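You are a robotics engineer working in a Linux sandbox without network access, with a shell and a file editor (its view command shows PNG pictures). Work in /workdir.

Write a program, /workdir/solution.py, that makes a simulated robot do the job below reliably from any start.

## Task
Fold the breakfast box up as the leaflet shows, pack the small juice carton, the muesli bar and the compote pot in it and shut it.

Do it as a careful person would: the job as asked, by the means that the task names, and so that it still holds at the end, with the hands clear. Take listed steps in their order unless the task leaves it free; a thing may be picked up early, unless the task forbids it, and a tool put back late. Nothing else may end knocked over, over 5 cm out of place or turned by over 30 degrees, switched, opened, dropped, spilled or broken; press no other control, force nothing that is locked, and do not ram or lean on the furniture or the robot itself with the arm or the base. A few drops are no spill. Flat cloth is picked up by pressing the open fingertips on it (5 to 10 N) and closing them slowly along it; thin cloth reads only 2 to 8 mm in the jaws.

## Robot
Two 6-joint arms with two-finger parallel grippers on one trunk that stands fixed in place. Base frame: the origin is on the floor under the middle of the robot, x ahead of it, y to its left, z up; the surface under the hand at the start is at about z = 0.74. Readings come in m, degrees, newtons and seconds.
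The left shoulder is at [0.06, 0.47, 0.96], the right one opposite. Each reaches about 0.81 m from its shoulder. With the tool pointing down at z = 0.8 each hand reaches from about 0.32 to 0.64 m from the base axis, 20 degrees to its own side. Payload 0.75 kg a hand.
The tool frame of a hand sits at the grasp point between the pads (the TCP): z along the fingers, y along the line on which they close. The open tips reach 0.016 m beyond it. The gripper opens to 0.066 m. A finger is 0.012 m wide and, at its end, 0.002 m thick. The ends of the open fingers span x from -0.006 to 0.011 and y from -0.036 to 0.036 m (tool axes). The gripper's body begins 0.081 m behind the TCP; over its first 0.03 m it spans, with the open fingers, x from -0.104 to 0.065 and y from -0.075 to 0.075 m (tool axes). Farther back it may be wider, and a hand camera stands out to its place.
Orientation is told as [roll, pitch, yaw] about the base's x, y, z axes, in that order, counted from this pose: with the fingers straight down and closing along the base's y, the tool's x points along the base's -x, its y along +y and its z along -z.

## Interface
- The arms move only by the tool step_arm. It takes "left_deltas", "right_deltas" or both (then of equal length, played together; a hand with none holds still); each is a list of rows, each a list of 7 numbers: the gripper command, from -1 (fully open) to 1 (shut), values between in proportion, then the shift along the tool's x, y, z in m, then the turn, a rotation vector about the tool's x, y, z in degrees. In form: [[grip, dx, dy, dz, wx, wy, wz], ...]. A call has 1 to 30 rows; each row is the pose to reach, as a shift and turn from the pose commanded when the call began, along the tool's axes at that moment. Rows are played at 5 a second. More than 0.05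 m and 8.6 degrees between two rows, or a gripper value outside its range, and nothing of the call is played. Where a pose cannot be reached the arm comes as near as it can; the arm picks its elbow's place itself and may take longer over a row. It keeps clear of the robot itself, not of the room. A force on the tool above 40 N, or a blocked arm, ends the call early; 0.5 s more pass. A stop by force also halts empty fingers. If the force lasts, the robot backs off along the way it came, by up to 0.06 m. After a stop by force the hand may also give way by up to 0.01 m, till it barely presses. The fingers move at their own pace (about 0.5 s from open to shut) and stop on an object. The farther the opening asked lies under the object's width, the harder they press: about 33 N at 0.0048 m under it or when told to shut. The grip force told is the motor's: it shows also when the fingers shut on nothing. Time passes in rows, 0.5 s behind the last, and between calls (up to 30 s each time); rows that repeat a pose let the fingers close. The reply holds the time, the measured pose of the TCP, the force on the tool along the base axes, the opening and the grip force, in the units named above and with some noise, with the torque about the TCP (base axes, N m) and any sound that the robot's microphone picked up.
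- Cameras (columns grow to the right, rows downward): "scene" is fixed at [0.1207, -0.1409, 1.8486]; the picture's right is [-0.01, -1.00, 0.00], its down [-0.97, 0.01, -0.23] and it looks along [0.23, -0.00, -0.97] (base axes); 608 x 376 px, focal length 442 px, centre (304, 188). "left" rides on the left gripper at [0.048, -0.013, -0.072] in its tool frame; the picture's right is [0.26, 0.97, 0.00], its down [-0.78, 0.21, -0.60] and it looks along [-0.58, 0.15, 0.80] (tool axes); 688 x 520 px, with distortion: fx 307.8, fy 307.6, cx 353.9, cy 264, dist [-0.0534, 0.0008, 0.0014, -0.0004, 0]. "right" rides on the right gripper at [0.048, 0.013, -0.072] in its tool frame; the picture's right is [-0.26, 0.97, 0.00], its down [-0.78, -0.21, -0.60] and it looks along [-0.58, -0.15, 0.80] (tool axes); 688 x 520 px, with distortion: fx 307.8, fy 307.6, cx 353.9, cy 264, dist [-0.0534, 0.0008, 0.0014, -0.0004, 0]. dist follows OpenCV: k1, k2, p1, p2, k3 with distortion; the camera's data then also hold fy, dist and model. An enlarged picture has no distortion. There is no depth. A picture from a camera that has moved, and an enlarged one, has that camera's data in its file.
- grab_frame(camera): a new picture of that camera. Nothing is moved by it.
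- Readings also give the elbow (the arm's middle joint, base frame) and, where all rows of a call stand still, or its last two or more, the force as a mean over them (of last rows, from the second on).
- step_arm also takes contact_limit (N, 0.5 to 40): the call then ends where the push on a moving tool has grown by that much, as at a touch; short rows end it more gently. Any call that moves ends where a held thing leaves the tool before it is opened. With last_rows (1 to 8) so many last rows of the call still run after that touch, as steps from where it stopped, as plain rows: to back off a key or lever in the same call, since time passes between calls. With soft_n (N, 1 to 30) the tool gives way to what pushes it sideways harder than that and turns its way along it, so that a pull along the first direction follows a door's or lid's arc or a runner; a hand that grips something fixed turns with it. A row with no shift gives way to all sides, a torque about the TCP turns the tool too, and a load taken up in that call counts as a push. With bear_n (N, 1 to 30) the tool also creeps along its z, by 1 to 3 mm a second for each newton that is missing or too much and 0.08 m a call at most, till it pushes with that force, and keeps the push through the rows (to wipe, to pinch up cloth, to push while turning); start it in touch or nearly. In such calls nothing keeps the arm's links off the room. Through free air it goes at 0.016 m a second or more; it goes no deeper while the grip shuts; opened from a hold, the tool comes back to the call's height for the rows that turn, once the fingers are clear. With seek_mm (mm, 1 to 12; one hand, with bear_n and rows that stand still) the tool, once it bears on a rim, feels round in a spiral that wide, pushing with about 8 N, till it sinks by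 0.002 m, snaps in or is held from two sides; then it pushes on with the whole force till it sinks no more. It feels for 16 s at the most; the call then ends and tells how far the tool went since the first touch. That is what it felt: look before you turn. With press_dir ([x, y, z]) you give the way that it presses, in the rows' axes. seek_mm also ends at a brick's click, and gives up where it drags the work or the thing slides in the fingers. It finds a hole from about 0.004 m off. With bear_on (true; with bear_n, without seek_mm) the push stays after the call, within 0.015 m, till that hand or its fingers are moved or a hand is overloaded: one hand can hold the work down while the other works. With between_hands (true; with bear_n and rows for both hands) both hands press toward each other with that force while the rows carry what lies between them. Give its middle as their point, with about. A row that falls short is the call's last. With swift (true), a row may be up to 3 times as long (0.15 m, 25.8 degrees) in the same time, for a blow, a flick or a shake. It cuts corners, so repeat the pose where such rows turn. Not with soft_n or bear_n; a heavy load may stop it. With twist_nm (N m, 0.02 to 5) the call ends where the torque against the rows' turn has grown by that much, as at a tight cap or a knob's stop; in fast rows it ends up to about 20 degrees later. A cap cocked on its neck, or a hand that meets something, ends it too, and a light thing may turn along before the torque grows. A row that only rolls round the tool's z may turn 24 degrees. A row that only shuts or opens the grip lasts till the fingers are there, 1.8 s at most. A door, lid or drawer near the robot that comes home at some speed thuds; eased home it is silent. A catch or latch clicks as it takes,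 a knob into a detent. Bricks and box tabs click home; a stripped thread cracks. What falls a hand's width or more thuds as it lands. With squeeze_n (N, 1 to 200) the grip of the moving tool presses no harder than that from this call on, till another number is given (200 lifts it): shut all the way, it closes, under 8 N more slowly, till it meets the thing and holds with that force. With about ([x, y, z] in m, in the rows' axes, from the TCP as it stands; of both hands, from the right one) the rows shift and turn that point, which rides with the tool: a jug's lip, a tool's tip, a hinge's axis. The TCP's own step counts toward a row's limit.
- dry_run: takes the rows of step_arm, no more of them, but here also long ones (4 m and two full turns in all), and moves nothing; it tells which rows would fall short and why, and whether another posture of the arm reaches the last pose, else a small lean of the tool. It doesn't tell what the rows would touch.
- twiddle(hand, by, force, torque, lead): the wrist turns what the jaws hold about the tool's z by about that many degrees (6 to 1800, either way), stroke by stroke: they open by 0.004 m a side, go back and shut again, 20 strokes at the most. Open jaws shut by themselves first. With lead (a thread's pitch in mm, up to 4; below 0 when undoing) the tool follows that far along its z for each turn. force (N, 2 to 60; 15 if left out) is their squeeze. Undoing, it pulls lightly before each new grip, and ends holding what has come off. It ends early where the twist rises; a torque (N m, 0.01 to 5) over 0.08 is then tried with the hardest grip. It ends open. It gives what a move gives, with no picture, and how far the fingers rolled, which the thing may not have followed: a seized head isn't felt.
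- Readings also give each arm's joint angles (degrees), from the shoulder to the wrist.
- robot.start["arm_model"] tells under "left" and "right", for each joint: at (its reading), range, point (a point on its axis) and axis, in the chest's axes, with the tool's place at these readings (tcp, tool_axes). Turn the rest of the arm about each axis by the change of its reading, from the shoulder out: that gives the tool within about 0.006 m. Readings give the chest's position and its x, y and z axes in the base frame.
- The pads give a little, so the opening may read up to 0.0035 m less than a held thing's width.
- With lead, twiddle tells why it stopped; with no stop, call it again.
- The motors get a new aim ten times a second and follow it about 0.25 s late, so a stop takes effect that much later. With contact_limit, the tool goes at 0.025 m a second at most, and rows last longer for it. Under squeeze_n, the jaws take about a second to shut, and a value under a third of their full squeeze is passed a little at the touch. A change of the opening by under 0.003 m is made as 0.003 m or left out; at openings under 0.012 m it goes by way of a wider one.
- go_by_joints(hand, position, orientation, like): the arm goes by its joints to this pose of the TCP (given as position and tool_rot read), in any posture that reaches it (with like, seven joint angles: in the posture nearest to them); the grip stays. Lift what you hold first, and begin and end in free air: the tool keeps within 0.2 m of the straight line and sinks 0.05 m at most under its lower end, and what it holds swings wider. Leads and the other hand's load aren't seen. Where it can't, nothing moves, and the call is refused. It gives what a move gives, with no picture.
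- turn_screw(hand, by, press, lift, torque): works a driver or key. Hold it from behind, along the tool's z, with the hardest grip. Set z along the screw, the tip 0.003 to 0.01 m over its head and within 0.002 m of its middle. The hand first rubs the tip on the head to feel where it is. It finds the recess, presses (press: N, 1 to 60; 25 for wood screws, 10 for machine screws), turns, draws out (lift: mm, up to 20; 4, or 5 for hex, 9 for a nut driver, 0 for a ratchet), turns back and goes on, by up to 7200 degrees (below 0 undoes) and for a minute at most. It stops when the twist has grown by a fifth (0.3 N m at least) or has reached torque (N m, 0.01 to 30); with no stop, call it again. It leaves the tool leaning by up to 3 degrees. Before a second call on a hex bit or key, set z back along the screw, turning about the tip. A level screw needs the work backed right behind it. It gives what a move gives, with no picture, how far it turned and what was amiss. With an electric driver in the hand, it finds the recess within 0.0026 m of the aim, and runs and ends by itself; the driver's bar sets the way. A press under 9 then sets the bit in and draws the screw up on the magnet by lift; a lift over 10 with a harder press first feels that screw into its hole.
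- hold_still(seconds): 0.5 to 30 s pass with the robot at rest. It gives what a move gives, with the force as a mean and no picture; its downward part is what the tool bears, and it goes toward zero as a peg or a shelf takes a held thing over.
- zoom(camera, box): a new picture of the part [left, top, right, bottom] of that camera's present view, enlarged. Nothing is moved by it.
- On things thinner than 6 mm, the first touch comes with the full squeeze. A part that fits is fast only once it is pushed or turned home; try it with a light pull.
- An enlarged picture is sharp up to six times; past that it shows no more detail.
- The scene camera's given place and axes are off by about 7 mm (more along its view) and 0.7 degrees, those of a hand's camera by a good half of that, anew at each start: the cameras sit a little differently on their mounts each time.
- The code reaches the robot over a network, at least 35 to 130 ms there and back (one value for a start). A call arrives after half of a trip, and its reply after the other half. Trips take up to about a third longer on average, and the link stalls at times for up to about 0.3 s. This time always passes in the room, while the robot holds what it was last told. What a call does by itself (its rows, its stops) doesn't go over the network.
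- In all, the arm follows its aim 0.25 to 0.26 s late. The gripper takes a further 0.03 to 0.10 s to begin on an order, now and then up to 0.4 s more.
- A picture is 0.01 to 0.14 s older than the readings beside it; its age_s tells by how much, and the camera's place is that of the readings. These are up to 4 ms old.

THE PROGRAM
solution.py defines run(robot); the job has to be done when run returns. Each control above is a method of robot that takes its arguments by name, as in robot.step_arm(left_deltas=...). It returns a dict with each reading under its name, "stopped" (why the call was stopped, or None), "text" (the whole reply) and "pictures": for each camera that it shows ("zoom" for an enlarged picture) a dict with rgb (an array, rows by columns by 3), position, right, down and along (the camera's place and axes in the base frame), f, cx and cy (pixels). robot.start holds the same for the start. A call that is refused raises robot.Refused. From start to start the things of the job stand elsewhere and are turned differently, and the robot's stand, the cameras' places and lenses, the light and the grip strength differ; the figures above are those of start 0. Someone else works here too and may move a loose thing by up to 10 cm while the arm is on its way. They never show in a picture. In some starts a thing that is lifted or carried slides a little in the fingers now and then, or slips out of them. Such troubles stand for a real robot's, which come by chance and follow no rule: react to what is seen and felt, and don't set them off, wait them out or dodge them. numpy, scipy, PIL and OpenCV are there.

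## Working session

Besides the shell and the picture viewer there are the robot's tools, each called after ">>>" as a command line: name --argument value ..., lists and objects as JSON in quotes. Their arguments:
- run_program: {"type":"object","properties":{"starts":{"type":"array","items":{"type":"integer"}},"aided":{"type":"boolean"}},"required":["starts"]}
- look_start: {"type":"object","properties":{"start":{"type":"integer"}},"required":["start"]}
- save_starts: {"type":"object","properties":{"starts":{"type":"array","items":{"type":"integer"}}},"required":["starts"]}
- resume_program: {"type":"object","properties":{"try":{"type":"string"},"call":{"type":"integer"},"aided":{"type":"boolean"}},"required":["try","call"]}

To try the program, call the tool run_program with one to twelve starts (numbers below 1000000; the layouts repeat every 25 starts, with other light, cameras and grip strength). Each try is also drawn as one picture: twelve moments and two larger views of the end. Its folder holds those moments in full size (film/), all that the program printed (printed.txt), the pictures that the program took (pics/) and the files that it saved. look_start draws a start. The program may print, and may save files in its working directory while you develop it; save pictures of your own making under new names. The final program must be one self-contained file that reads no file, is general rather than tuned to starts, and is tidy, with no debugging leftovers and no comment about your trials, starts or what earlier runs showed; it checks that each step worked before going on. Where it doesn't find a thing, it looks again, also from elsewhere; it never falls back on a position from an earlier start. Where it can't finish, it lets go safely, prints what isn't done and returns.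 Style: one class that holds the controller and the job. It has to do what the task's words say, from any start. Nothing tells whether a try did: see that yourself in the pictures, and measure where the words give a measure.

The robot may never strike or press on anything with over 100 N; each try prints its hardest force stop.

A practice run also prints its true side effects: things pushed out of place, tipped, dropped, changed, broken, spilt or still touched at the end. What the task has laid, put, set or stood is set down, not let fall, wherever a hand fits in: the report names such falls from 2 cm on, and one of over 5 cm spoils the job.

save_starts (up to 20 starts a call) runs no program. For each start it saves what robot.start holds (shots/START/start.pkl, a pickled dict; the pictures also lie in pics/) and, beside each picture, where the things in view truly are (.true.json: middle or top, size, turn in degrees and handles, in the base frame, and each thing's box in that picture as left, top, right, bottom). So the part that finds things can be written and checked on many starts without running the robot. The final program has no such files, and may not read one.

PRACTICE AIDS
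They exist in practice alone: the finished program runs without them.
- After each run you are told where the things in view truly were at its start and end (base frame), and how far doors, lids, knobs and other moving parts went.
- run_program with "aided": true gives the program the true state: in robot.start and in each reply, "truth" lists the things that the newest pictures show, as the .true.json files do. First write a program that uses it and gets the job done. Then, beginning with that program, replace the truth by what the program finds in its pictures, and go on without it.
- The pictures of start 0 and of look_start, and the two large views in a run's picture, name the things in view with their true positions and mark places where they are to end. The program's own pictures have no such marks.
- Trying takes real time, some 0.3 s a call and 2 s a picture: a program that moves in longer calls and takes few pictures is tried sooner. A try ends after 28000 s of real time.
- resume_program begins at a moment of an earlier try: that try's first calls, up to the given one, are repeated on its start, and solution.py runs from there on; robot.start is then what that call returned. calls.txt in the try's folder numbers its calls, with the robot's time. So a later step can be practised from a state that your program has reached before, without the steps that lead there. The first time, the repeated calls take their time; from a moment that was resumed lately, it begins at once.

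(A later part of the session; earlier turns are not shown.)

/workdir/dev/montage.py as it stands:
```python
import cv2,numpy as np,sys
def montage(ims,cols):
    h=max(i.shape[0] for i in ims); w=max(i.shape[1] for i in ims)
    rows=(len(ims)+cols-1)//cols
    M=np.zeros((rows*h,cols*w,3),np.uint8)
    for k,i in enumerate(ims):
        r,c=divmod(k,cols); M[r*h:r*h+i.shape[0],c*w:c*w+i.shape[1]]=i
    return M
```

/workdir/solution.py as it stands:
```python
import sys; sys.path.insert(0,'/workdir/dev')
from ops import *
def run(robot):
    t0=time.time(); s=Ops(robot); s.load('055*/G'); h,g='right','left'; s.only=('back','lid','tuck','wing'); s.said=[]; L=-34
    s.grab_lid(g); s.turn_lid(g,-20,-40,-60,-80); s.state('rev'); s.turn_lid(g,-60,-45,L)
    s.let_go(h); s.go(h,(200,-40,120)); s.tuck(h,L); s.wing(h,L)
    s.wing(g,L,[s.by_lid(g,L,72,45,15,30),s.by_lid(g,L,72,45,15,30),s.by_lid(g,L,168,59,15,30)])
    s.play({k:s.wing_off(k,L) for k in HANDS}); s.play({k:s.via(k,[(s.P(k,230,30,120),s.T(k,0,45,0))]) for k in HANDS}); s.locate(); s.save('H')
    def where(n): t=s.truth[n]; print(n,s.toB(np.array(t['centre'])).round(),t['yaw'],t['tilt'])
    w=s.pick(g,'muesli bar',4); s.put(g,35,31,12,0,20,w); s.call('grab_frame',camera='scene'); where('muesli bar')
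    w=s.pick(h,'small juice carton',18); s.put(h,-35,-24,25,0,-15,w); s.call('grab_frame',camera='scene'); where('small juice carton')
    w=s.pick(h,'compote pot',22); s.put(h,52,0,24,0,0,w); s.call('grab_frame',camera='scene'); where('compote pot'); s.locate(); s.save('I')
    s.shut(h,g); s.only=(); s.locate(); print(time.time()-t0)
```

```bash
cd /workdir && cat dev/ops.py
```

```text
from ctl import *
from geo import tool, clear, render
from montage import montage
Z = np.array([0, 0, 1.0]); OTHER = {'left': 'right', 'right': 'left'}
SHORT = {'front wall': 'front', 'back wall': 'back', 'lid': 'lid', 'tuck flap': 'tuck'}
for a, b in (('left', 'L'), ('right', 'R')):
    SHORT.update({f'{a} front ear': b + 'fear', f'{a} back ear': b + 'bear', f'{a} lid wing': b + 'wing', f'{a} outer wall': b + 'out', f'{a} wall top': b + 'top', f'{a} inner wall': b + 'in'})
class Ops(Ctl):
    known = {}; only = ()
    def call(s, name, **kw):
        r = super().call(name, **kw)
        if not s.known: s.known = {}; s.frames = []
        for t in r.get('truth', []):
            if 'now' in t: s.known[SHORT[t['name'][14:]]] = t['now']
        for l in r.get('text', '').split('\n'):
            if not l.startswith(('left_', 'right_', 'time', 'chest', 'stopped', 'left joints', 'right joints', 'taken')) and l and l not in s.__dict__.setdefault('said', []): s.said.append(l); print('SAID', l[:150])
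        return r
    def A(s): return ' '.join(f'{k} {v:.0f}' for k, v in sorted(s.known.items()) if abs(v) > 1.5 and (not s.only or any(o in k for o in s.only)))
    def see(s):
        """Truth of all parts."""
        s.truth = {}
        c = s.call('grab_frame', camera='scene')['pictures']['scene']; s.scene = c
        for h in HANDS:
            if sum('now' in t for t in s.truth.values()) < 15: s.call('grab_frame', camera=h)
        for P in ((0, 200, 100), (160, 0, 30), (-160, 0, 30)):
            if sum('now' in t for t in s.truth.values()) < 15:
                r = zoom_at(s.r, c, 'scene', s.W(*P), 60); s.calls += 1
                for t in r['truth']:
                    s.truth[t['name']] = t
                    if 'now' in t: s.known[SHORT[t['name'][14:]]] = t['now']
    def focus(s, h):
        r = s.call('grab_frame', camera=h)
        print('focus', *[SHORT[t['name'][14:]] for t in r['truth'] if 'now' in t])
    def locate(s):
        s.see(); F = panel_frames(s.known); a, b = [], []
        t = s.truth['breakfast box']; C = np.r_[t['centre'][:2], 0.74]; yaw = t['yaw']
        for n, t in s.truth.items():
            if 'now' in t:
                k = SHORT[n[14:]]; R, p = F[k]; V = PANELS[k][3]; a.append((R @ ((V.min(0) + V.max(0)) / 2) + p)[:2]); b.append(t['centre'][:2])
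        a, b = np.array(a), np.array(b)
        f = lambda x: np.r_[(a @ Rz(x[2])[:2, :2].T + x[:2] - b).ravel() / 0.001, (x[:2] - C[:2]) / 0.0004, (x[2] - yaw) / 0.4]
        x = least_squares(f, np.r_[C[:2], yaw], loss='soft_l1').x; s.C = np.r_[x[:2], 0.74]; s.B = Rz(x[2])
        print('box', x.round(4), 'tilt', s.truth['breakfast box']['tilt'], s.A())
    def snap(s, tag, hands=HANDS, az=-35, el=25):
        H = {h: s.pose(h) + (s.last[h + '_width'],) for h in HANDS}
        print(tag, *[f"{h[0]}{s.toB(H[h][0]).round().astype(int)}F{(s.force(h) @ s.B).round().astype(int)}" for h in hands], s.A())
        s.frames.append(render(s.C, s.B, s.known, H, az=az, el=el, text=str(tag), size=(330, 270), scale=640)); cv2.imwrite('/workdir/dev/a.png', montage(s.frames[-12:], 4))
    def save(s, tag):
        f, s.frames = s.frames, []; super().save(tag); s.frames = f
    def P(s, h, X, Y, z): return s.W(SIDE[h] * X, Y, z)
    def V(s, h, X, Y, z): return s.B @ [SIDE[h] * X, Y, z]
    def T(s, h, az, pitch, roll=0): return tool(h, s.B, az, pitch, roll)
    def path(s, h, pts, **kw):
        """pts: (X, Y, z[, az, pitch, roll[, opening mm]]) in the hand's own half of the box frame."""
        return s.via(h, [(s.P(h, *w[:3]), s.T(h, *w[3:6]) if len(w) > 3 else None, grip_for(w[6] / 1000) if len(w) > 6 else None) for w in pts], **kw)
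    def go(s, h, *pts, step=0.03, ang=7.0, hold=0, push=None, way=None, **kw):
        p = s.path(h, pts, step=step, ang=ang)
        return s.play({h: p + p[-1:] * hold}, push=None if push is None else {h: push}, way=None if way is None else {h: way}, **kw)
    def arc(s, h, tip, R, g=None, height=0.87):
        """Up, over by the joints, and down."""
        p0, R0 = s.aim(h); g = s.grip[h] if g is None else g
        path = s.line(h, np.r_[p0[:2], height]) if p0[2] < height - 0.002 else []
        a = s.solve(h, *(path[-1][:2] if path else (p0, R0)), s.goal[h]); top = np.r_[tip[:2], max(height, tip[2])]
        b = ik(h, top - R @ TIP, R)
        if b is None: raise RuntimeError(f'{h} out of reach {top}')
        b = b - s.off[h]; n = int(np.abs((b - a) / [4, 4, 5, 6, 6, 7]).max()) + 1
        for k in range(1, n + 1):
            p, Rk = fk(h, a + (b - a) * k / n + s.off[h]); p = p + Rk @ TIP; p[2] = max(p[2], height); path.append((p, Rk, g))
        if top[2] > tip[2]: path += s.line(h, tip, R, g, start=path[-1])
        return path
    def swing(s, h, tip, R, g=None, over=0.0):
        p0, R0 = s.aim(h); g = s.grip[h] if g is None else g
        path = s.line(h, np.r_[p0[:2], max(p0[2], 0.79)]); home = ik(h, np.array([0.33, -0.38 * SIDE[h], 1.02 - L3]), DOWN)[:3]
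        a = s.solve(h, *path[-1][:2], s.goal[h]); b = ik(h, tip + Z * over - R @ TIP, R) - s.off[h]
        qs = [a, np.r_[home, a[3:]], np.r_[home, b[3:]], b]
        for a, b in zip(qs[:-1], qs[1:]):
            n = int(np.abs((b - a) / [4, 4, 5, 7, 7, 8]).max()) + 1
            for k in range(1, n + 1):
                p, Rk = fk(h, a + (b - a) * k / n + s.off[h]); path.append((p + Rk @ TIP, Rk, g))
        return path + s.line(h, tip, R, g, start=path[-1])
    def play(s, paths, **kw):
        bad = {}
        for h, v in paths.items():
            for tip, R, g in v[::-3]:
                for k, d in clear(s.C, s.B, s.known, {h: (tip, R, round((1 - g) * 3.3) / 100)}, 6).items():
                    if k[2] != 'f' and '|' in k and 'leaf' not in k and d < 1: bad[k] = min(d, bad.get(k, 99))
        if bad: print('CLOSE', bad, s.toB(tip).round())
        return super().play(paths, **kw)
    def fly(s, h, X, Y, z, az, pitch, roll=0, w=None, height=0.87):
        return s.play({h: s.arc(h, s.P(h, X, Y, z), s.T(h, az, pitch, roll), None if w is None else grip_for(w / 1000), height)})
    def press(s, h, X, Y, force=14):
        s.go(h, (X, Y, 8), step=0.015); s.go(h, (X, Y, 2), push=[0, 0, -force], way=-Z)
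    def rise(s, h, dz=0.03): s.move(h, s.pose(h)[0] + [0, 0, dz], step=0.015)
    def flick(s, h, X, Y, L, top=36, turn=0.5):
        n = s.V(h, 1, 0, 0); ax = np.cross(n, Z); R0 = s.T(h, 0, 90, -90); c = n @ R0 * -0.002; S, D, N = 9, 4, 5
        P = lambda x, y, z, R=R0: s.P(h, x, y, z) - R @ c
        def tip(): p, R = s.pose(h); return s.toB(p + R @ c) * [SIDE[h], 1, 1]
        s.move(h, P(X + 6, Y, 7), R0, g=1, step=0.015)
        s.move(h, P(X + 5, Y, 1), push=[0, 0, -3], way=-Z); t0 = tip(); z0 = t0[2]
        s.play({h: [(P(X - 2, Y, z0), R0, 1)] * 2}, push={h: [-S / 2 * n - D * Z, -S * n - D * Z]}, way={h: -n}); t1 = tip(); x1, y1 = t1[:2]
        path, F = [], []
        for th in np.linspace(0, top, 7):
            t = np.radians(th); R = rv(turn * th * ax) @ R0
            path.append((P(x1 - L * (1 - np.cos(t)), y1, z0 + L * np.sin(t), R), R, 1)); F.append(-N * (n * np.cos(t) + Z * np.sin(t)) - (2 * Z if th == 0 else 0))
        s.play({h: path}, push={h: F}, way={h: [-n, [0, 0, 0]]}); a = s.A(); t2 = tip()
        s.move(h, P(X + 14, Y, t2[2] + 4), R0); print('flick', t0.round(1), t1.round(1), t2.round(1), a, '->', s.A())
    def carry(s, h, name, to, yaw_to):
        t = s.truth[name]; c = np.array(t['centre']); best = None
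        for yaw in ([t['yaw'], t['yaw'] + 180] if 'pot' not in name else np.arange(0, 360, 10)):
            for tilt in (0, -15, 15, -30, 30, -40, 40):
                R = Rz(yaw) @ Ry(tilt) @ DOWN; q = ik(h, c + [0, 0, 0.06], R)
                if q is None or q[2] < 25 or abs(q[5]) > 140: continue
                cost = abs(tilt) + abs(q[5]) * 0.1 + abs(q[3]) * 0.2
                if best is None or cost < best[0]: best = (cost, R, yaw, tilt)
        _, R, yaw, tilt = best; z = 0.749 if 'bar' not in name else 0.745
        tip = np.r_[c[:2], z] + R[:, 2] * [1, 1, 0] * 0.012
        s.play({h: s.arc(h, tip + [0, 0, 0.05], R, -1)}); s.move(h, tip, step=0.015); s.move(h, tip, g=1, hold=4, squeeze_n=8)
        print('grip', name, tilt, s.last[h + '_width'], s.last[h + '_grasp_force'])
        R2 = min((Rz(yaw_to + k) @ Ry(tilt) @ DOWN for k in (0, 180)), key=lambda R: abs(ik(h, np.r_[to, z], R)[5]))
        tip2 = np.r_[to, z] + R2[:, 2] * [1, 1, 0] * 0.012
        s.play({h: s.arc(h, tip2 + [0, 0, 0.015], R2, height=0.83)}); s.move(h, tip2, step=0.008); s.move(h, tip2, g=-1, hold=2); s.rise(h, 0.08)
    def drag(s, h, X, Y, C, yaw, pitch=75):
        """Both open tips press on the blank and take it to (C, yaw)."""
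        s.fly(h, X, Y, 30, 0, pitch, 0, 66); s.press(h, X, Y); p0, R0 = s.pose(h); R0 = s.aim(h)[1]
        y0 = np.degrees(np.arctan2(s.B[1, 0], s.B[0, 0])); d = (yaw - y0 + 180) % 360 - 180; C = np.r_[C, 0.74]
        n = int(max(np.linalg.norm(C - s.C) / 0.012, abs(d) / 4)) + 1; Rm = s.pose(h)[1]
        path = [(s.C + (C - s.C) * k / n + Rz(d * k / n) @ (p0 - s.C), Rz(d * k / n) @ R0, -1) for k in range(1, n + 1)]
        u = path[-1][0] - path[-2][0] if n > 1 else path[0][0] - p0; u /= np.linalg.norm(u)
        s.play({h: path}, push={h: 4 * u - 11 * Z}); p, R, _ = path[-1]; pa, Ra = p, R
        for _ in range(3):
            e = (p - s.pose(h)[0]) * [1, 1, 0]; w = logR(Rz(d) @ Rm @ s.pose(h)[1].T)[2]; print('drag err', (e * 1000).round(1), round(w, 1))
            if np.linalg.norm(e) < 0.003 and abs(w) < 1: break
            pa = pa + e; Ra = Rz(w) @ Ra; s.move(h, pa, Ra, push=4 * u - 11 * Z)
        s.move(h, s.pose(h)[0], R, push=-3 * Z, way=Z)
        s.rise(h); s.C, s.B = C, Rz(yaw)
    def on_panel(s, h, name, ang, X, Y, beta, flip=1, dz=0):
        """Tool in the panel's plane, coming from the own side's +X turned by beta toward +Y."""
        sd = SIDE[h]; Rp, tp = panel_frames(ang)[name]; b = np.radians(beta)
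        d = np.array([sd * np.cos(b), np.sin(b), 0]); x = flip * np.array([-sd * np.sin(b), np.cos(b), 0])
        return s.C + s.B @ (Rp @ np.array([sd * X, Y, dz]) / 1000 + tp), s.B @ Rp @ np.c_[x, np.cross(-d, x), -d]
    def pry(s, h, edge, n, top=32, F=13, Rv=None):
        ax = np.cross(n, Z); Rv = s.T(h, 0, 90, -90) if Rv is None else Rv
        R0 = rv(-2 * ax) @ Rv; mid = edge - n * 0.029; e = n @ Rv
        s.play({h: s.swing(h, mid + Z * 0.04 + n * 0.04, R0, -1)}); s.move(h, mid + Z * 0.015)
        s.move(h, mid + Z * 0.006); s.move(h, mid + Z * 0.0025, push=-F * Z, way=-Z); f0 = s.force(h)[2]
        s.move(h, mid + Z * 0.0025, g=grip_for(0.05), hold=2, push=-F * Z, way=-Z, squeeze_n=200); w = s.last[h + '_width']; gf = s.last[h + '_grasp_force']
        p, R = s.pose(h); Bt = p - R @ e * (w / 2 + 0.001); path = []
        for th in np.arange(4, top + 1, 4):
            Q = rv(th * ax); tip = Bt + Q @ (p - Bt)
            try: s.solve(h, tip, Q @ R0, s.goal[h])
            except RuntimeError: break
            path.append((tip, Q @ R0, grip_for(0.05)))
        s.play({h: path}, push={h: -F * Z}); a = s.A(); w1 = s.last[h + '_width']; g1 = s.last[h + '_grasp_force']
        s.move(h, s.aim(h)[0], g=-1, hold=1); s.move(h, s.pose(h)[0] + n * 0.004 + Z * 0.03)
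        print('pry', f0, w, gf, 'to', len(path) * 4, w1, g1, a, '->', s.A())
    def pt(s, h, name, ang, X, Y, dz=0):
        Rp, tp = panel_frames(ang)[name]; return s.C + s.B @ (Rp @ np.array([SIDE[h] * X, Y, dz]) / 1000 + tp)
    def low(s, R, w=0.0):
        """How far the fingertips' lowest corner lies under the TIP."""
        return 0.0057 * abs(R[2, 0]) + (w / 2 + 0.002) * abs(R[2, 1])
    def hold(s, h, X, Y, az=30, pitch=60, roll=0, force=15, height=0.83):
        R = s.T(h, az, pitch, roll); p = s.P(h, X, Y, 2.5) + Z * s.low(R)
        s.play({h: s.swing(h, p + Z * 0.03, R, 1, 0.02)}); s.move(h, p + Z * 0.006, step=0.015); s.move(h, p, push=-force * Z, way=-Z)
    def state(s, tag, hands=HANDS):
        t = s.truth['breakfast box']; print('off', s.toB(np.array(t['centre'])).round().astype(int), round(t['yaw'] - np.degrees(np.arctan2(s.B[1, 0], s.B[0, 0]))), t['tilt'], end=' | '); s.snap(tag, hands)
    def wall(s, wall, to, yaw):
        h, g = 'right', 'left'; sy = 1 if wall == 'back' else -1; ear = 'Rbear' if sy > 0 else 'Rfear'
        def at(w, e, be, Y=93): return s.on_panel(h, ear, {wall: w, ear: e}, 132, sy * Y, sy * be, sy)
        p, R = at(0, 42, 8); N = s.V(h, -0.67, 0, 0.74)
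        s.play({h: s.swing(h, s.P(h, 168, sy * 90, 5) + N * 0.012, R, grip_for(0.024), 0.02)})
        s.hold(g, 0, 0, 0, 60, 0) if sy > 0 else s.hold(g, 0, -5, 10, 62, 90)
        s.play({h: s.via(h, [(s.P(h, 148, sy * 90, 5) + N * 0.012,), (p + N * 0.012,)], step=0.01)}); s.move(h, p, g=1, hold=3, squeeze_n=10)
        s.play({h: s.via(h, [at(*k) for k in ((15, 40, 16), (30, 35, 25), (45, 28, 33), (60, 22, 40), (80, 14, 43))], step=0.01, ang=5)}); s.state('80', [h])
        s.move(h, s.aim(h)[0], g=1, hold=1, squeeze_n=200)
        s.move(g, s.pose(g)[0] + Z * 0.01); s.go(g, (40, -5, 70), (200, -5, 110))
        s.C, s.B = np.r_[to, 0.74], Rz(yaw); s.move(h, *at(80, 14, 43), step=0.015)
        arc = [(95, 5, 43), (110, -3, 43), (125, -11, 43), (138, -18, 43), (148, -24, 43)]
        s.play({h: s.via(h, [at(*k) for k in arc], step=0.01, ang=5)}); s.state('148', [h])
        def by(w, dz):
            R = s.T(g, -sy * 25, 55); n = s.pt(g, wall, {wall: w}, 80, sy * 101, -1000) - s.pt(g, wall, {wall: w}, 80, sy * 101)
            return s.pt(g, wall, {wall: w}, 80, sy * 101, dz) + n * (0.0057 * abs(n @ R[:, 0]) + 0.002 * abs(n @ R[:, 1])), R
        p, R = by(145, -20); s.play({g: s.swing(g, p + s.V(g, 0.1, 0, 0.02), R)}); s.move(g, p); s.move(g, *by(145, -1), step=0.01)
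        s.play({g: s.line(g, *by(154, -1), n=2) + [by(154, -1) + (1,)] * 5, h: s.line(h, *at(156, -33, 43), n=2)}, push={g: -20 * Z}, way={g: -Z}); s.state('pressed')
        s.play({g: s.via(g, [by(146, -1), by(146, -20)], step=0.01), h: s.line(h, *at(148, -24, 43), n=2)}); s.state('off')
        s.go(g, (200, -10, 70))
        s.play({h: s.via(h, [at(*k) for k in ((135, -17, 43), (120, -12, 43, 91), (105, -10, 43, 89), (91, -10, 43, 87))], step=0.01, ang=5)}); s.state('88', [h])
        p, R = s.aim(h); s.move(h, p, g=grip_for(0.024), hold=2); s.move(h, p - R[:, 2] * 0.05); s.move(h, p - R[:, 2] * 0.05 + s.V(h, 0.05, 0, 0.02))
    def grab_front(s, h, X=40, pitch=62):
        w = s.known['front']; R = s.T(h, 0, pitch, 0); y0 = -58.5 - 42 * np.cos(np.radians(w))
        s.play({h: s.swing(h, s.P(h, X + 20, y0, 75), R, grip_for(0.04), 0.05)})
        s.go(h, (X, y0, 33), step=0.015); s.move(h, s.P(h, X, -58.5, 33), g=1, hold=3, squeeze_n=200); s.move(h, s.P(h, X, -58.5, 32.5), push=-6 * Z, way=-Z)
    def let_go(s, h, w=0.04, back=0.055):
        p, R = s.pose(h); R = s.aim(h)[1]; s.move(h, p, g=grip_for(w), hold=2); s.move(h, p - R[:, 2] * back)
    def ear(s, h, sy, top=165, wait=1.5):
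        wall = 'back' if sy > 0 else 'front'; k = h[0].upper() + wall[0] + 'ear'; w0 = s.known[wall]
        def at(e, c=None, back=False):
            az = np.interp(e, [55, 90, 125, 160], [0, 5, 12, 22] if sy > 0 else [0, 0, 0, -6]); c = c or np.interp(e, [45, 160], [42, 32])
            w = 90 if sy < 0 else 67 if back else np.interp(e, [0, 40, 90, 150], [w0, 88, 86, 67])
            p = s.pt(h, k, {wall: w, k: e}, 103.5 + c, sy * 86, -3); p[2] = max(p[2], 0.767)
            return p, s.T(h, az, 41, 0), 1
        s.play({h: s.swing(h, *at(-18, 85)) if sy > 0 else s.line(h, *at(-18, 85))}); s.focus(h)
        s.play({h: s.via(h, [at(e) for e in np.linspace(-22, top, 13)], step=0.012)}); s.call('hold_still', seconds=wait); s.state('swept', [h])
        s.play({h: s.via(h, [at(e, None, 1) for e in (145, 130, 115, 100, 85, 70)] + [at(30, 75, 1)], step=0.012)}); s.state('back', [h])
    def erect(s, h, R):
        s.play({h: s.via(h, [(s.P(h, 200, 20, 125), R, 1), (s.P(h, 185, 135, 120),), (s.P(h, 120, 135, 120),)])})
        s.play({h: s.via(h, [(s.P(h, 120, 55, 125),)], step=0.015)}); s.state('pushed', [h]); s.play({h: s.via(h, [(s.P(h, 120, 95, 125),)], step=0.005)})
        s.go(h, (185, 95, 125), (200, 0, 125)); s.state('erect', [h])
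    def raise_side(s, h):
        s.play({h: s.via(h, [s.fork(h, *w) for w in ((262, -20, 40, 42, 0), (240, -20, 6, 42, 0))])}); s.move(h, *s.fork(h, 236, -20, 5, 42, 0)); s.move(h, *s.fork(h, 213, -20, 5, 42, 0), step=0.01); s.state('under', [h])
        s.play({h: s.via(h, [s.fork(h, *w) for w in ((200, -20, 32, 42, 0, 64), (182, -20, 55, 42, 0, 64), (155, -20, 74, 42, 3, 64), (120, -20, 84, 42, 6, 64), (92, -20, 80, 42, 10, 64), (86, -20, 70, 42, 10, 64))], step=0.01)})
    def fork(s, h, X, Y, z, pitch=42, lean=8, gap=40):
        """The outer (lower) fingertip at (X, Y, z)."""
        R = s.T(h, 0, pitch, -90); R = R @ Ry(lean * np.sign((R @ Ry(5))[:, 2] @ s.B[:, 1])); e = R[:, 1] * np.sign(R[:, 1] @ s.V(h, 1, 0, -1))
        return s.P(h, X, Y, z) - e * gap / 2000, R, grip_for(gap / 1000)
    def iron(s, h):
        s.move(h, *s.fork(h, 90, -20, 66, 42, 10), step=0.01); s.state('over', [h])
        for k in range(2, 8):
            s.move(h, *s.fork(h, 87 - k, -20, 59 - 1.4 * k, 42, 10), step=0.004, push=s.V(h, -1, 0, -4))
            if s.force(h)[2] > 16: break
        s.state(('iron', k), [h]); s.move(h, *s.fork(h, 90, -20, 68, 42, 10), step=0.01)
    def roll_side(s, h):
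        k = h[0].upper()
        s.play({h: s.via(h, [s.fork(h, *w) for w in ((110, -20, 72, 42, 8, 10), (185, -20, 66, 42, 8, 10), (180, -20, 38, 42, 8, 36), (140, -22, 38, 42, 8, 36), (125, -22, 45, 42, 8, 36), (107, -24, 49, 42, 8, 36))], step=0.012)}); s.state('upright', [h])
        for w in ((107.5, -26, 47, 50, 11, 36), (108, -28, 44, 66, 14, 35), (108, -26, 41, 78, 16, 32), (108, -22, 36, 90, 18, 28), (108, -14, 21, 90, 21, 22)):
            s.move(h, *s.fork(h, *w), step=0.012, ang=3)
        for _ in range(2):
            p, R, _ = s.fork(h, 106.5, -12, 21, 90, 21, 6)
            s.move(h, p, R, g=1, hold=4, squeeze_n=200); print(s.last[h + '_width']); s.state('squeezed', [h])
            for sq, dz in ((14, 5), (7, 9), (3, 13)):
                s.move(h, p - Z * dz / 1000, R, g=1, step=0.002, squeeze_n=sq, push=-0.7 * sq * Z, way=-Z); print(s.last[h + '_width'], s.last[h + '_grasp_force']); s.state('down', [h])
            s.move(h, *s.fork(h, 112, -12, 16, 90, 21, 30), hold=2); s.state('open', [h])
            if sum(s.known[k + n] for n in ('out', 'top', 'in')) > 267.5: return True
    def lid_y(s, z):
        a = s.known; return 58.5 + 58 * np.cos(np.radians(a['back'])) + (z - 59) / np.tan(np.radians(a['back'] + a['lid']))
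    def by_lid(s, h, lid, X, u, d, gap, pitch=28, lean=1.0):
        """The front fingertip d in front of the lid, u from its hinge."""
        Q = rv(lid * s.B[:, 0]); R = rv(lid * lean * s.B[:, 0]) @ s.T(h, 0, pitch, 0); e = R[:, 1] * np.sign(R[:, 1] @ Q @ s.B[:, 1])
        return s.W(0, 58.5, 59) + Q @ s.V(h, X, -d, u) / 1000 + e * gap / 2000, R, grip_for(gap / 1000)
    def grab_lid(s, h):
        y = s.lid_y(100); s.play({h: s.swing(h, s.P(h, 175, y, 140), s.T(h, 0, 28, 0), grip_for(0.05))})
        s.go(h, (72, y, 104), step=0.015); s.move(h, s.P(h, 72, 58.5, 104), g=1, hold=3, squeeze_n=200)
    def turn_lid(s, h, *angles): s.play({h: s.via(h, [s.by_lid(h, l, 72, 45, 0, 0) for l in angles], step=0.01)})
    def tuck(s, h, lid, top=104):
        def at(e, c=42): return s.by_lid(h, lid, 40, 114.6 + c * np.cos(np.radians(e)), c * np.sin(np.radians(e)), 0, 45, np.interp(e, [0, 50], [0.8, 0]))
        p, R, g = at(-35); s.play({h: s.swing(h, p + s.V(h, 0.1, 0, 0.02), R, 1)}); s.focus(h)
        s.play({h: s.via(h, [at(e) for e in np.linspace(-35, top - 8, 10)], step=0.012)}); s.state('tuck', [h])
        s.play({h: s.via(h, [at(e) for e in (80, 60, 40, 20)], step=0.008)}); s.move(h, s.aim(h)[0] + s.V(h, 0.15, 0, 0)); s.state('rest', [h])
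    def wing_at(s, h, lid, e, c=38, gap=66): return s.by_lid(h, lid, 98 + c * np.cos(np.radians(e)), 59, c * np.sin(np.radians(e)), gap)
    def wing(s, h, lid, first=()):
        p = s.via(h, list(first) + [s.wing_at(h, lid, -15, 70)]); p += s.line(h, *s.wing_at(h, lid, -28), start=p[-1])
        p += [s.wing_at(h, lid, e, 38, min(66, 170 - e)) for e in np.linspace(-12, 130, 9)] + [s.wing_at(h, lid, *w) for w in ((145, 36, 26), (160, 35, 14), (176, 34, 0))]
        s.play({h: p}, squeeze_n=200); s.state('wing', [h])
    def wing_off(s, h, lid):
        return s.via(h, [s.by_lid(h, lid, X, 59, d, g) for X, d, g in ((68, 12, 14), (76, 24, 27), (112, 24, 27))], step=0.008) + [s.by_lid(h, lid, X, 59, 24, 27) for X in (135, 160, 185)]
    def pin(s, h):
        s.go(h, (190, -35, 90, 10, 41, 0, 0), (88, -32, 72)); s.go(h, (88, -32, 60), step=0.006, push=-10 * Z, way=-Z); s.state('pin', [h])
    def pick(s, h, name, z):
        s.play({h: s.swing(h, np.array([0.36, -0.45 * SIDE[h], 0.9]), DOWN, -1)}); s.call('grab_frame', camera=h); t = s.truth[name]; print(t); c = np.array(t['centre'])
        R = min((Rz(y) @ DOWN for y in ([t['yaw'], t['yaw'] + 180] if 'pot' not in name else [0])), key=lambda R: abs(ik(h, c, R)[5]))
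        tip = np.r_[c[:2], 0.74 + z / 1000]; s.move(h, tip + Z * 0.05, R); s.move(h, tip, step=0.015); s.move(h, tip, g=1, hold=6, squeeze_n=8); print('grip', s.last[h + '_width'], s.last[h + '_grasp_force'])
        s.move(h, tip + Z * 0.09); return s.last[h + '_width']
    def put(s, h, X, Y, z, az, tilt, w):
        R = rv(tilt * s.B[:, 0]) @ s.T(h, az, 90, 0); p = s.P(h, X, Y, z)
        s.play({h: s.via(h, [(s.P(h, 230, -30, z + 80), R), (s.P(h, X, -30, z + 80),), (s.P(h, X, Y * 0.7, z + 70),)])}); s.move(h, p + Z * 0.01, step=0.015); s.move(h, p, step=0.005); s.state('put', [h])
        s.move(h, p, g=grip_for(w + 0.01), hold=3); s.go(h, (X, Y * 0.8, z + 70), step=0.015); s.go(h, (X, -30, z + 80), (230, -30, z + 80))
    def shut(s, h, g):
        Rh, Rg = s.T(h, 35, 41, 0), s.T(g, -35, 41, 0); l0 = s.known['lid']
        def on_lid(k, l, X, u, dz=-5): return s.pt(k, 'lid', dict(back=90, lid=l), X, 116.5 + u, dz)
        def on_tuck(l, t, c=24, dz=-4): return s.pt(h, 'tuck', dict(back=90, lid=l, tuck=t), 10, 231.1 + c, dz), Rh, 1
        Rb = rv(-25 * s.B[:, 0]) @ s.T(g, -30, 20, 0)
        s.play({h: s.via(h, [(s.P(h, 150, -90, 60), Rh, 1), (s.P(h, 85, -75, 28),), (s.P(h, 85, -64, 28),)]), g: s.via(g, [(on_lid(g, l0 - 18, 190, 100), Rb, 1), (on_lid(g, l0 - 18, 0, 100),)])}); s.focus(h)
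        s.play({g: s.via(g, [(on_lid(g, l, 0, 100), R) for l, R in ((l0, Rb), (l0 + 20, Rb), (5, Rg), (25, Rg), (45, Rg), (60, Rg), (75, Rg))], step=0.012)}); s.state('down')
        s.play({g: s.via(g, [(on_lid(g, l, 0, 100),) for l in (60, 45, 30, 15)], step=0.012)}); s.locate(); s.save('J')
        l, t = s.known['lid'], s.known['tuck']
        s.play({g: s.via(g, [(s.P(g, -10, 85, 110),), (s.P(g, -10, 75, 30),), (s.P(g, -10, 63, 30),)]), h: s.via(h, [(s.P(h, 150, -90, 60),), (s.P(h, 150, -70, 190),), on_tuck(l, t, 24, -25)])}); s.focus(h)
        for w in ((l, t), (l + 8, t + 12), (48, 85), (52, 100), (56, 110), (62, 110), (68, 107), (73, 101)):
            s.move(h, *on_tuck(*w), step=0.006); s.state(np.round(w), [h])
        s.move(h, *on_tuck(73, 101, 24, -20), step=0.004); s.state('let', [h])
        s.play({h: s.via(h, [(s.P(h, 10, -70, 125),), (s.P(h, 10, -35, 125),)])}); s.state('over', [h]); s.go(h, (10, -42, 75), step=0.01); s.state('75', [h])
        s.go(h, (10, -42, 63), step=0.005); s.state('63', [h]); s.go(h, (10, -42, 62), push=-8 * Z); s.state('press', [h]); s.rise(h, 0.1); s.go(g, (0, 85, 110), (200, 50, 110)); s.call('hold_still', seconds=3)
```

```bash
cd /workdir && cat dev/vis.py dev/geo.py dev/show.py dev/last.sh dev/montage.py; ls runs | tail -5; df -h . | tail -1
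```

```text
import cv2
from base import *
from scipy.ndimage import gaussian_filter1d

T = 0.0016
def _mirror(poly): return [(-x, y) for x, y in poly[::-1]]
def _panels():
    ear = [(103.5, 61), (154.5, 61.3), (158.3, 65), (158.3, 99.5), (133, 113.5), (103.5, 115.5)]
    wing = [(98, 119.3), (106, 120.5), (114, 124.5), (122.5, 131), (131, 140.5), (139, 152.5), (147.5, 167.5), (147.5, 209.3), (98, 227)]
    tuck = [(93.6, 231.1), (93.6, 262), (91.9, 270.6), (87.2, 277.8), (80, 282.5), (71.6, 284.2)]
    rect = lambda a, b, c, d: [(a, c), (b, c), (b, d), (a, d)]
    P = {'floor': (None, None, None, rect(-105.7, 105.7, -58.5, 58.5)),
         'front': ('floor', (0, -58.5), (-1, 0), rect(-104, 104, -117.3, -58.5)),
         'back': ('floor', (0, 58.5), (1, 0), rect(-104, 104, 58.5, 116.5)),
         'lid': ('back', (0, 116.5), (1, 0), rect(-98, 98, 116.5, 231.1)),
         'tuck': ('lid', (0, 231.1), (1, 0), tuck + _mirror(tuck))}
    for s, k in ((1, 'R'), (-1, 'L')):
        m = (lambda p: p) if s > 0 else _mirror
        P[k + 'fear'] = ('front', (s * 103.5, 0), (0, -s), m([(x, -y) for x, y in ear[::-1]]))
        P[k + 'bear'] = ('back', (s * 103.5, 0), (0, -s), m(ear))
        P[k + 'wing'] = ('lid', (s * 98, 0), (0, -s), m(wing))
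        P[k + 'out'] = ('floor', (s * 105.7, 0), (0, -s), m(rect(105.7, 163.7, -59.7, 59.7)))
        P[k + 'top'] = (k + 'out', (s * 163.7, 0), (0, -s), m(rect(163.7, 168.6, -56.8, 56.8)))
        P[k + 'in'] = (k + 'top', (s * 168.6, 0), (0, -s), m([(168.6, -56.6), (226, -54.2), (226, 54.2), (168.6, 56.6)]))
    return {n: (p, None if h is None else np.r_[h, 0] / 1000, None if a is None else np.r_[a, 0.0], np.c_[poly, np.zeros(len(poly))] / 1000) for n, (p, h, a, poly) in P.items()}
PANELS = _panels()
NAMES = list(PANELS)
def panel_frames(ang):
    """Mid-plane frames (R, t) of the panels in the box frame."""
    F = {'floor': (np.eye(3), np.array([0, 0, T / 2]))}
    for n in NAMES[1:]:
        par, h, a, _ = PANELS[n]; Rp, tp = F[par]
        R = Rx(ang.get(n, 0) * a[0]) if a[0] else Ry(ang.get(n, 0) * a[1])
        F[n] = (Rp @ R, tp + Rp @ (h - R @ h))
    return F

def flat_edges(step=0.005):
    """Points on the flat blank's top outline and slots, with normals from light to dark."""
    right = [(11, -117.3), (103.5, -117.3), None, (104.5, -115.5), (133, -113.5), (158.3, -99.5), (158.3, -65), None,
             (168.6, -56.6), (226, -54.2), (226, -44), None, (226, -18), (226, 18), None, (226, 44), (226, 54.2), (168.6, 56.6), None,
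             (158.3, 65), (158.3, 99.5), (133, 113.5), (112, 115), None,
             (106, 120.5), (114, 124.5), (122.5, 131), (131, 140.5), (139, 152.5), (147.5, 167.5), (147.5, 209.3), (98, 227), None,
             (93.6, 232), (93.6, 262), (91.9, 270.6), (87.2, 277.8), (80, 282.5), (71.6, 284.2), (0, 284.2), None]
    for a, b in ((18.8, 43.3), (-43.3, -18.8)):
        right += [(100, a), (100, b), (103.7, b), (103.7, a), (100, a), None]
    right += [(108, -61), (154, -61.3), None, (163, -59.7), (112, -59.7), None, (112, 59.7), (163, 59.7), None, (154, 61.3), (108, 61), None][:0]
    P, N = [], []
    for a, b in zip(right[:-1], right[1:]):
        if a is None or b is None: continue
        a, b = np.array(a) / 1000, np.array(b) / 1000; L = np.linalg.norm(b - a); n = max(1, int(round(L / step))); d = (b - a) / L
        for k in range(n):
            p = a + (b - a) * (k + 0.5) / n
            for s in (1, -1):
                P.append([s * p[0], p[1], T]); N.append([s * d[1], -d[0], 0])
    return np.array(P), np.array(N)
FLAT_P, FLAT_N = flat_edges()

class View:
    def __init__(s, pic):
        s.pic = pic; s.pos = np.array(pic['position'], float)
        U, _, V = np.linalg.svd(np.array([pic['right'], pic['down'], pic['along']], float).T); s.R = U @ V
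        s.rgb = pic['rgb']; s.H, s.W = s.rgb.shape[:2]
        s.gray = np.log(cv2.GaussianBlur(s.rgb.astype(np.float32).mean(2), (0, 0), 0.7) + 8)
    def pix(s, q):
        c = s.pic; z = np.maximum(q[..., 2], 1e-3); x, y = q[..., 0] / z, q[..., 1] / z
        if c.get('dist') is not None:
            k1, k2, p1, p2, k3 = c['dist']; r = np.minimum(x * x + y * y, 4); k = 1 + k1 * r + k2 * r * r + k3 * r ** 3
            x, y = x * k + 2 * p1 * x * y + p2 * (r + 2 * x * x), y * k + p1 * (r + 2 * y * y) + 2 * p2 * x * y
        return np.stack([c['f'] * x + c['cx'] - 0.5, c.get('fy', c['f']) * y + c['cy'] - 0.5], -1)
    def inside(s, uv, m=3): return (uv[..., 0] > m) & (uv[..., 0] < s.W - 1 - m) & (uv[..., 1] > m) & (uv[..., 1] < s.H - 1 - m)
    def sample(s, uv, img=None):
        uv = uv.astype(np.float32)
        return cv2.remap(s.gray if img is None else img, uv[..., 0], uv[..., 1], cv2.INTER_LINEAR, borderMode=cv2.BORDER_REPLICATE)

def finger_hulls(width):
    """Convex pieces of the fingers in the tool frame."""
    out = []
    for s in (1, -1):
        rings = [(0.016, -0.003, 0.0085, 0.001), (-0.038, -0.029, 0.0175, 0.024), (-0.05, -0.035, 0.029, 0.025), (-0.076, -0.028, 0.024, 0.025)]
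        for a, b in ((0, 1), (1, 3)):
            out.append(np.array([[x, s * (width / 2 + y), z] for z, x0, x1, th in rings[a:b + 1] for x in (x0, x1) for y in (0, th)]))
    return out
def finger_mask(v, Rc, pc, width, grow=7):
    """Rc, pc: camera in the tool frame."""
    m = np.zeros((v.H, v.W), np.uint8)
    for hull in finger_hulls(width):
        t = np.linspace(0, 1, 6)[:, None, None, None]
        q = ((hull[:, None] * t + hull[None] * (1 - t)).reshape(-1, 3) - pc) @ Rc
        q = q[q[:, 2] > 0.01]
        if len(q) > 2: cv2.fillConvexPoly(m, cv2.convexHull(np.clip(v.pix(q), -3000, 3000).astype(np.int32)), 1)
    return cv2.dilate(m, np.ones((2 * grow + 1, 2 * grow + 1), np.uint8))

def fit_flat(v, Rb, tb, mask=None, radii=(40, 24, 12, 6, 3, 3), prior=(0.03, 0.1)):
    """Refines the box pose (Rb, tb) in the camera frame."""
    R0, t0 = Rb.copy(), tb.copy()
    for rad in radii:
        q = FLAT_P @ Rb.T + tb; uv = v.pix(q)
        tang = v.pix(q + 1e-4 * np.cross([0, 0, 1], FLAT_N) @ Rb.T) - uv; out = v.pix(q + 1e-4 * FLAT_N @ Rb.T) - uv
        n = np.c_[tang[:, 1], -tang[:, 0]]; n /= np.linalg.norm(n, axis=1, keepdims=True) + 1e-12; n *= np.sign((n * out).sum(1))[:, None]
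        ok = (q[:, 2] > 0.02) & v.inside(uv)
        if ok.sum() < 12: return None
        q, uv, n = q[ok], uv[ok], n[ok]
        k = np.arange(-rad - 1, rad + 1.01, 0.5); S = uv[:, None] + k[None, :, None] * n[:, None]
        t = np.c_[-n[:, 1], n[:, 0]][:, None]
        prof = np.exp((v.sample(S) + v.sample(S + t) + v.sample(S - t)) / 3)
        g = -np.gradient(prof, axis=1) * 2 / np.median(prof.max(1))
        bad = ~v.inside(S, 1)
        if mask is not None: bad |= v.sample(S, mask) > 0
        g[bad] = 0
        sc = np.minimum(g, 0.06 + 0.1 * g) * np.exp(-0.5 * (k / rad) ** 2); sc[:, [0, -1]] = -1
        sc[:, 1:-1][(g[:, 1:-1] < g[:, :-2]) | (g[:, 1:-1] < g[:, 2:])] = -1
        j = np.clip(sc.argmax(1), 1, len(k) - 2); i = np.arange(len(j))
        a, b, c = g[i, j - 1], g[i, j], g[i, j + 1]
        d = k[j] + 0.25 * np.clip((a - c) / np.minimum(a - 2 * b + c, -1e-9), -1, 1)
        good = (sc[i, j] > 0.015) & ~bad[i, len(k) // 2]; seen = (~bad[i, len(k) // 2]).sum()
        if good.sum() < 12: return None
        q, uv, n, d = q[good], uv[good], n[good], d[good]
        c0 = q.mean(0); J = []
        for e in np.eye(3): J.append(((v.pix(q + 1e-5 * e) - uv) * n).sum(1) / 1e-5)
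        for e in np.eye(3): J.append(((v.pix(q + 1e-5 * np.cross(e, q - c0)) - uv) * n).sum(1) / 1e-5)
        J = np.array(J).T; x = np.zeros(6)
        Pi = np.diag([1 / prior[0] ** 2] * 3 + [1 / prior[1] ** 2] * 3)
        x0 = np.r_[(R0 @ Rb.T @ (c0 - tb) + t0) - c0, np.radians(logR(R0 @ Rb.T))]
        for sg in np.geomspace(rad, max(rad / 8, 0.5), 8):
            w = 1 / (1 + ((d - J @ x) / sg) ** 2) ** 2 / sg ** 2 / 4
            H = J.T @ (J * w[:, None]); x = np.linalg.solve(H + Pi, J.T @ (w * d) + Pi @ x0)
        dR = rv(np.degrees(x[3:])); Rb = dR @ Rb; tb = dR @ (tb - c0) + c0 + x[:3]
    r = d - J @ x
    return dict(R=Rb, t=tb, n=int((np.abs(r) < 1.2).sum()), seen=int(seen), rms=float(np.sqrt(np.mean(r[np.abs(r) < 1.2] ** 2))), H=H, c0=c0, uv=uv + n * d[:, None], r=r)
def draw_flat(v, f, mask=None):
    im = (255 * (v.rgb[:, :, ::-1] / 255.) ** 0.6).astype(np.uint8).copy()
    if mask is not None: im[mask > 0, 0] = 160
    if f:
        q = FLAT_P @ f['R'].T + f['t']
        for u in v.pix(q[q[:, 2] > 0.02]): cv2.circle(im, tuple(np.clip(u, -99, 999).round().astype(int)), 1, (0, 0, 255), -1)
        for u in f['uv'][np.abs(f['r']) < 1.2]: cv2.circle(im, tuple(u.round().astype(int)), 1, (0, 255, 0), -1)
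        cv2.putText(im, f"{f['n']}/{f['seen']} {f['rms']:.2f}", (5, 20), 0, 0.6, (0, 255, 255), 2)
    return im
"""Clearance checks and a plain renderer (dev only)."""
from vis import *
from scipy.spatial import ConvexHull, cKDTree
TIP = np.array([0.003, 0.0, 0.016])
def _box(x0, x1, y0, y1, s0, s1): return np.array([[x, y, 16 - s] for x in (x0, x1) for y in (y0, y1) for s in (s0, s1)]) / 1000
def hand_parts(width):
    P = {}
    for s, n in ((1, 'f+'), (-1, 'f-')):
        rings = [(0, -3, 8.5, 2), (54, -29, 17.5, 24), (68, -37, 25, 25), (92, -28, 24, 25)]
        for a, b, t in ((0, 1, ''), (1, 3, 'b')):
            P[n + t] = np.array([[x, s * (width * 500 + y), 16 - z] for z, x0, x1, th in rings[a:b + 1] for x in (x0, x1) for y in (0, th)]) / 1000
    P['rail'] = _box(-20, 20, -75, 75, 92, 120); P['cam'] = _box(25, 65, -26, 26, 88, 115); P['d405'] = _box(-104, -55, -22, 22, 100, 145)
    P['mount'] = _box(-60, -20, -15, 15, 115, 150); P['body'] = _box(-30, 30, -35, 35, 120, 215)
    return P
def surface(V, step=0.005):
    H = ConvexHull(V); out = []
    for t in H.simplices:
        a, b, c = V[t]; n = int(max(np.linalg.norm(a - b), np.linalg.norm(a - c), np.linalg.norm(b - c)) / step) + 1
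        u, v = np.meshgrid(np.linspace(0, 1, n + 1), np.linspace(0, 1, n + 1)); m = u + v <= 1.0001
        out.append(a + u[m, None] * (b - a) + v[m, None] * (c - a))
    out = np.vstack(out); return out[np.unique(np.round(out / step * 2), axis=0, return_index=True)[1]]
_cache = {}
def cloud(width):
    k = round(width, 3)
    if k not in _cache: _cache[k] = {n: surface(V, 0.003 if n[0] == 'f' else 0.006) for n, V in hand_parts(width).items()}
    return _cache[k]
def poly_dist(q, poly):
    a = poly[:, :2]; b = np.roll(a, -1, 0); e = b - a; d = q[:, None, :2] - a
    t = np.clip((d * e).sum(2) / (e * e).sum(1), 0, 1); r = np.linalg.norm(d - t[..., None] * e, axis=2).min(1)
    cr = e[:, 0] * d[..., 1] - e[:, 1] * d[..., 0]; r[(cr >= 0).all(1) | (cr <= 0).all(1)] = 0
    return np.hypot(r, q[:, 2]) - T / 2
def clear(C, B, ang, hands, lim=12):
    """hands: {h: (tip, R, width)} -> {text: mm}"""
    F = panel_frames(ang); out = {}; W = {}
    for h, (tip, R, w) in hands.items():
        W[h] = []
        for n, P in cloud(w).items():
            P = (P - TIP) @ R.T + tip; W[h].append(P); nm = h[0] + '.' + n
            if n not in ('f+', 'f-'): out[nm + '|table'] = P[:, 2].min() - 0.74
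            out[nm + '|plate'] = np.hypot(np.maximum(P[:, 0] - 0.172, 0), np.maximum(np.abs(P[:, 2] - 0.815) - 0.02, 0)).min()
            out[nm + '|leaf'] = (0.56 + 0.4 * (P[:, 2] - 0.74) - P[:, 0]).min()
            Pb = (P - C) @ B
            for pn, (Rp, tp) in F.items():
                q = (Pb - tp) @ Rp
                if np.abs(q[:, 2]).min() < 0.02: out[nm + '|' + pn] = poly_dist(q[np.abs(q[:, 2]) < 0.02], PANELS[pn][3]).min()
        q = ik(h, tip - R @ TIP, R)
        if q is None: out[h + ' REACH'] = -1
        elif (q < QLIM[:, 0] + 5).any() or (q > QLIM[:, 1] - 5).any() or q[2] < 15 or abs(q[4]) < 10: out[h + ' LIM ' + str(q.round())] = -1
    if len(W) == 2: out['hands'] = cKDTree(np.vstack(W['left'])).query(np.vstack(W['right'])[::3])[0].min() - 0.02
    return {k: round(v * 1000) for k, v in out.items() if v * 1000 < lim}
def render(C, B, ang, hands, az=-60, el=25, size=(420, 330), scale=750, extra=(), text=''):
    """Orthographic z-buffer view; az: where the eye is, in the box frame (-90 = robot)."""
    a, e = np.radians([az, el]); back = B @ [np.cos(a) * np.cos(e), np.sin(a) * np.cos(e), np.sin(e)]; right = B @ [-np.sin(a), np.cos(a), 0]; up = np.cross(back, right)
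    M = np.array([right, -up, back]); O = C + [0, 0, 0.08]; faces = []
    for n, (Rp, tp) in panel_frames(ang).items(): faces.append(((PANELS[n][3] @ Rp.T + tp) @ B.T + C, (150, 200, 225)))
    solids = [(V, (120, 120, 120)) for V in extra]
    for h, (tip, R, w) in hands.items(): solids += [((V - TIP) @ R.T + tip, (230, 140, 90) if h == 'left' else (110, 110, 230)) for V in hand_parts(w).values()]
    for V, col in solids: faces += [(V[t], col) for t in ConvexHull(V).simplices]
    im = np.full((size[1], size[0], 3), 60, np.uint8); zb = np.full(size[::-1], -9.0); ids = np.zeros(size[::-1]); yy, xx = np.mgrid[:size[1], :size[0]]
    for i, (V, col) in enumerate(faces):
        Q = (V - O) @ M.T * scale + [size[0] / 2, size[1] / 2, 0]; n = np.cross(Q - Q.mean(0), np.roll(Q, -1, 0) - Q.mean(0)).sum(0); n /= np.linalg.norm(n) + 1e-12
        if abs(n[2]) < 1e-3: continue
        m = np.zeros(size[::-1], np.uint8); cv2.fillPoly(m, [(Q[:, :2] * 16).round().astype(np.int32)], 1, shift=4)
        z = np.clip((n @ Q[0] - n[0] * xx - n[1] * yy) / n[2], Q[:, 2].min(), Q[:, 2].max()) / scale; m = (m > 0) & (z > zb); zb[m] = z[m]; ids[m] = i + 1 if i < 17 else 0
        im[m] = np.array(col) * (0.45 + 0.55 * abs(n @ [0.3, -0.6, 0.74]))
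    im[(ids != np.roll(ids, 1, 0)) | (ids != np.roll(ids, 1, 1))] = 0
    cv2.putText(im, text, (3, 14), 0, 0.45, (0, 255, 255), 1); return im
def tool(h, B, az, pitch, roll=0):
    """The tool comes from its own side (az > 0: from the front) at this elevation; roll 0: camera on top, 90: camera to the back."""
    R = Rz(-az) @ Ry(-pitch) @ np.array([[0, 0, -1], [0, 1, 0], [1, 0, 0.]]) @ Rz(roll)
    if h == 'left': R = np.diag([-1, 1, 1.]) @ R @ np.diag([1, -1, 1.])
    return B @ R
#!/usr/bin/env python3
# usage: show.py run pattern [cols] [scale] [gamma] [first] [last] -> dev/a.png
import sys,glob,os; sys.path.insert(0,'/workdir/dev')
from montage import *
run=sorted(glob.glob(f'/workdir/runs/*{sys.argv[1]}*'))[-1] if sys.argv[1]!='last' else sorted(glob.glob('/workdir/runs/*'),key=lambda p:int(os.path.basename(p).split('_')[0]))[-1]
pat=sys.argv[2]; cols=int(sys.argv[3]) if len(sys.argv)>3 else 3; sc=float(sys.argv[4]) if len(sys.argv)>4 else 1; g=float(sys.argv[5]) if len(sys.argv)>5 else 0.7
fs=[]
for p in pat.split(','): fs+=glob.glob(f'{run}/pics/*{p}*.png')
fs=sorted(set(f for f in fs if not os.path.basename(f).startswith('000')),key=lambda p:int(os.path.basename(p).split('_')[0]))
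a=int(sys.argv[6]) if len(sys.argv)>6 else 0; z=int(sys.argv[7]) if len(sys.argv)>7 else None
fs=fs[a:z]; ims=[]
for f in fs:
    i=cv2.imread(f); i=(255*(i/255.)**g).astype(np.uint8); i=cv2.resize(i,None,fx=sc,fy=sc,interpolation=cv2.INTER_AREA)
    cv2.putText(i,os.path.basename(f)[:-4],(3,14),0,0.5,(0,255,255),1); ims.append(i)
cv2.imwrite('/workdir/dev/a.png',montage(ims,cols)); print(run,len(ims))
cat $(ls -d /workdir/runs/* | sort | tail -1)/printed.txt
import cv2,numpy as np,sys
def montage(ims,cols):
    h=max(i.shape[0] for i in ims); w=max(i.shape[1] for i in ims)
    rows=(len(ims)+cols-1)//cols
    M=np.zeros((rows*h,cols*w,3),np.uint8)
    for k,i in enumerate(ims):
        r,c=divmod(k,cols); M[r*h:r*h+i.shape[0],c*w:c*w+i.shape[1]]=i
    return M
053_start14
054_start14
055_start14
056_start14
057_start14
/dev/vda        252G  2.0G   80G   3% /
```

```bash
cd /workdir && sed -i 's/s.turn_lid(g,-20,-40,-60,-80); s.state(.rev.)/s.turn_lid(g,-20,-40,-60,-68); s.call("hold_still",seconds=2); s.state("rev")/' solution.py && grep -n "turn_lid" solution.py
```

```text
5:    s.grab_lid(g); s.turn_lid(g,-20,-40,-60,-68); s.call("hold_still",seconds=2); s.state("rev"); s.turn_lid(g,-60,-45,L)
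```

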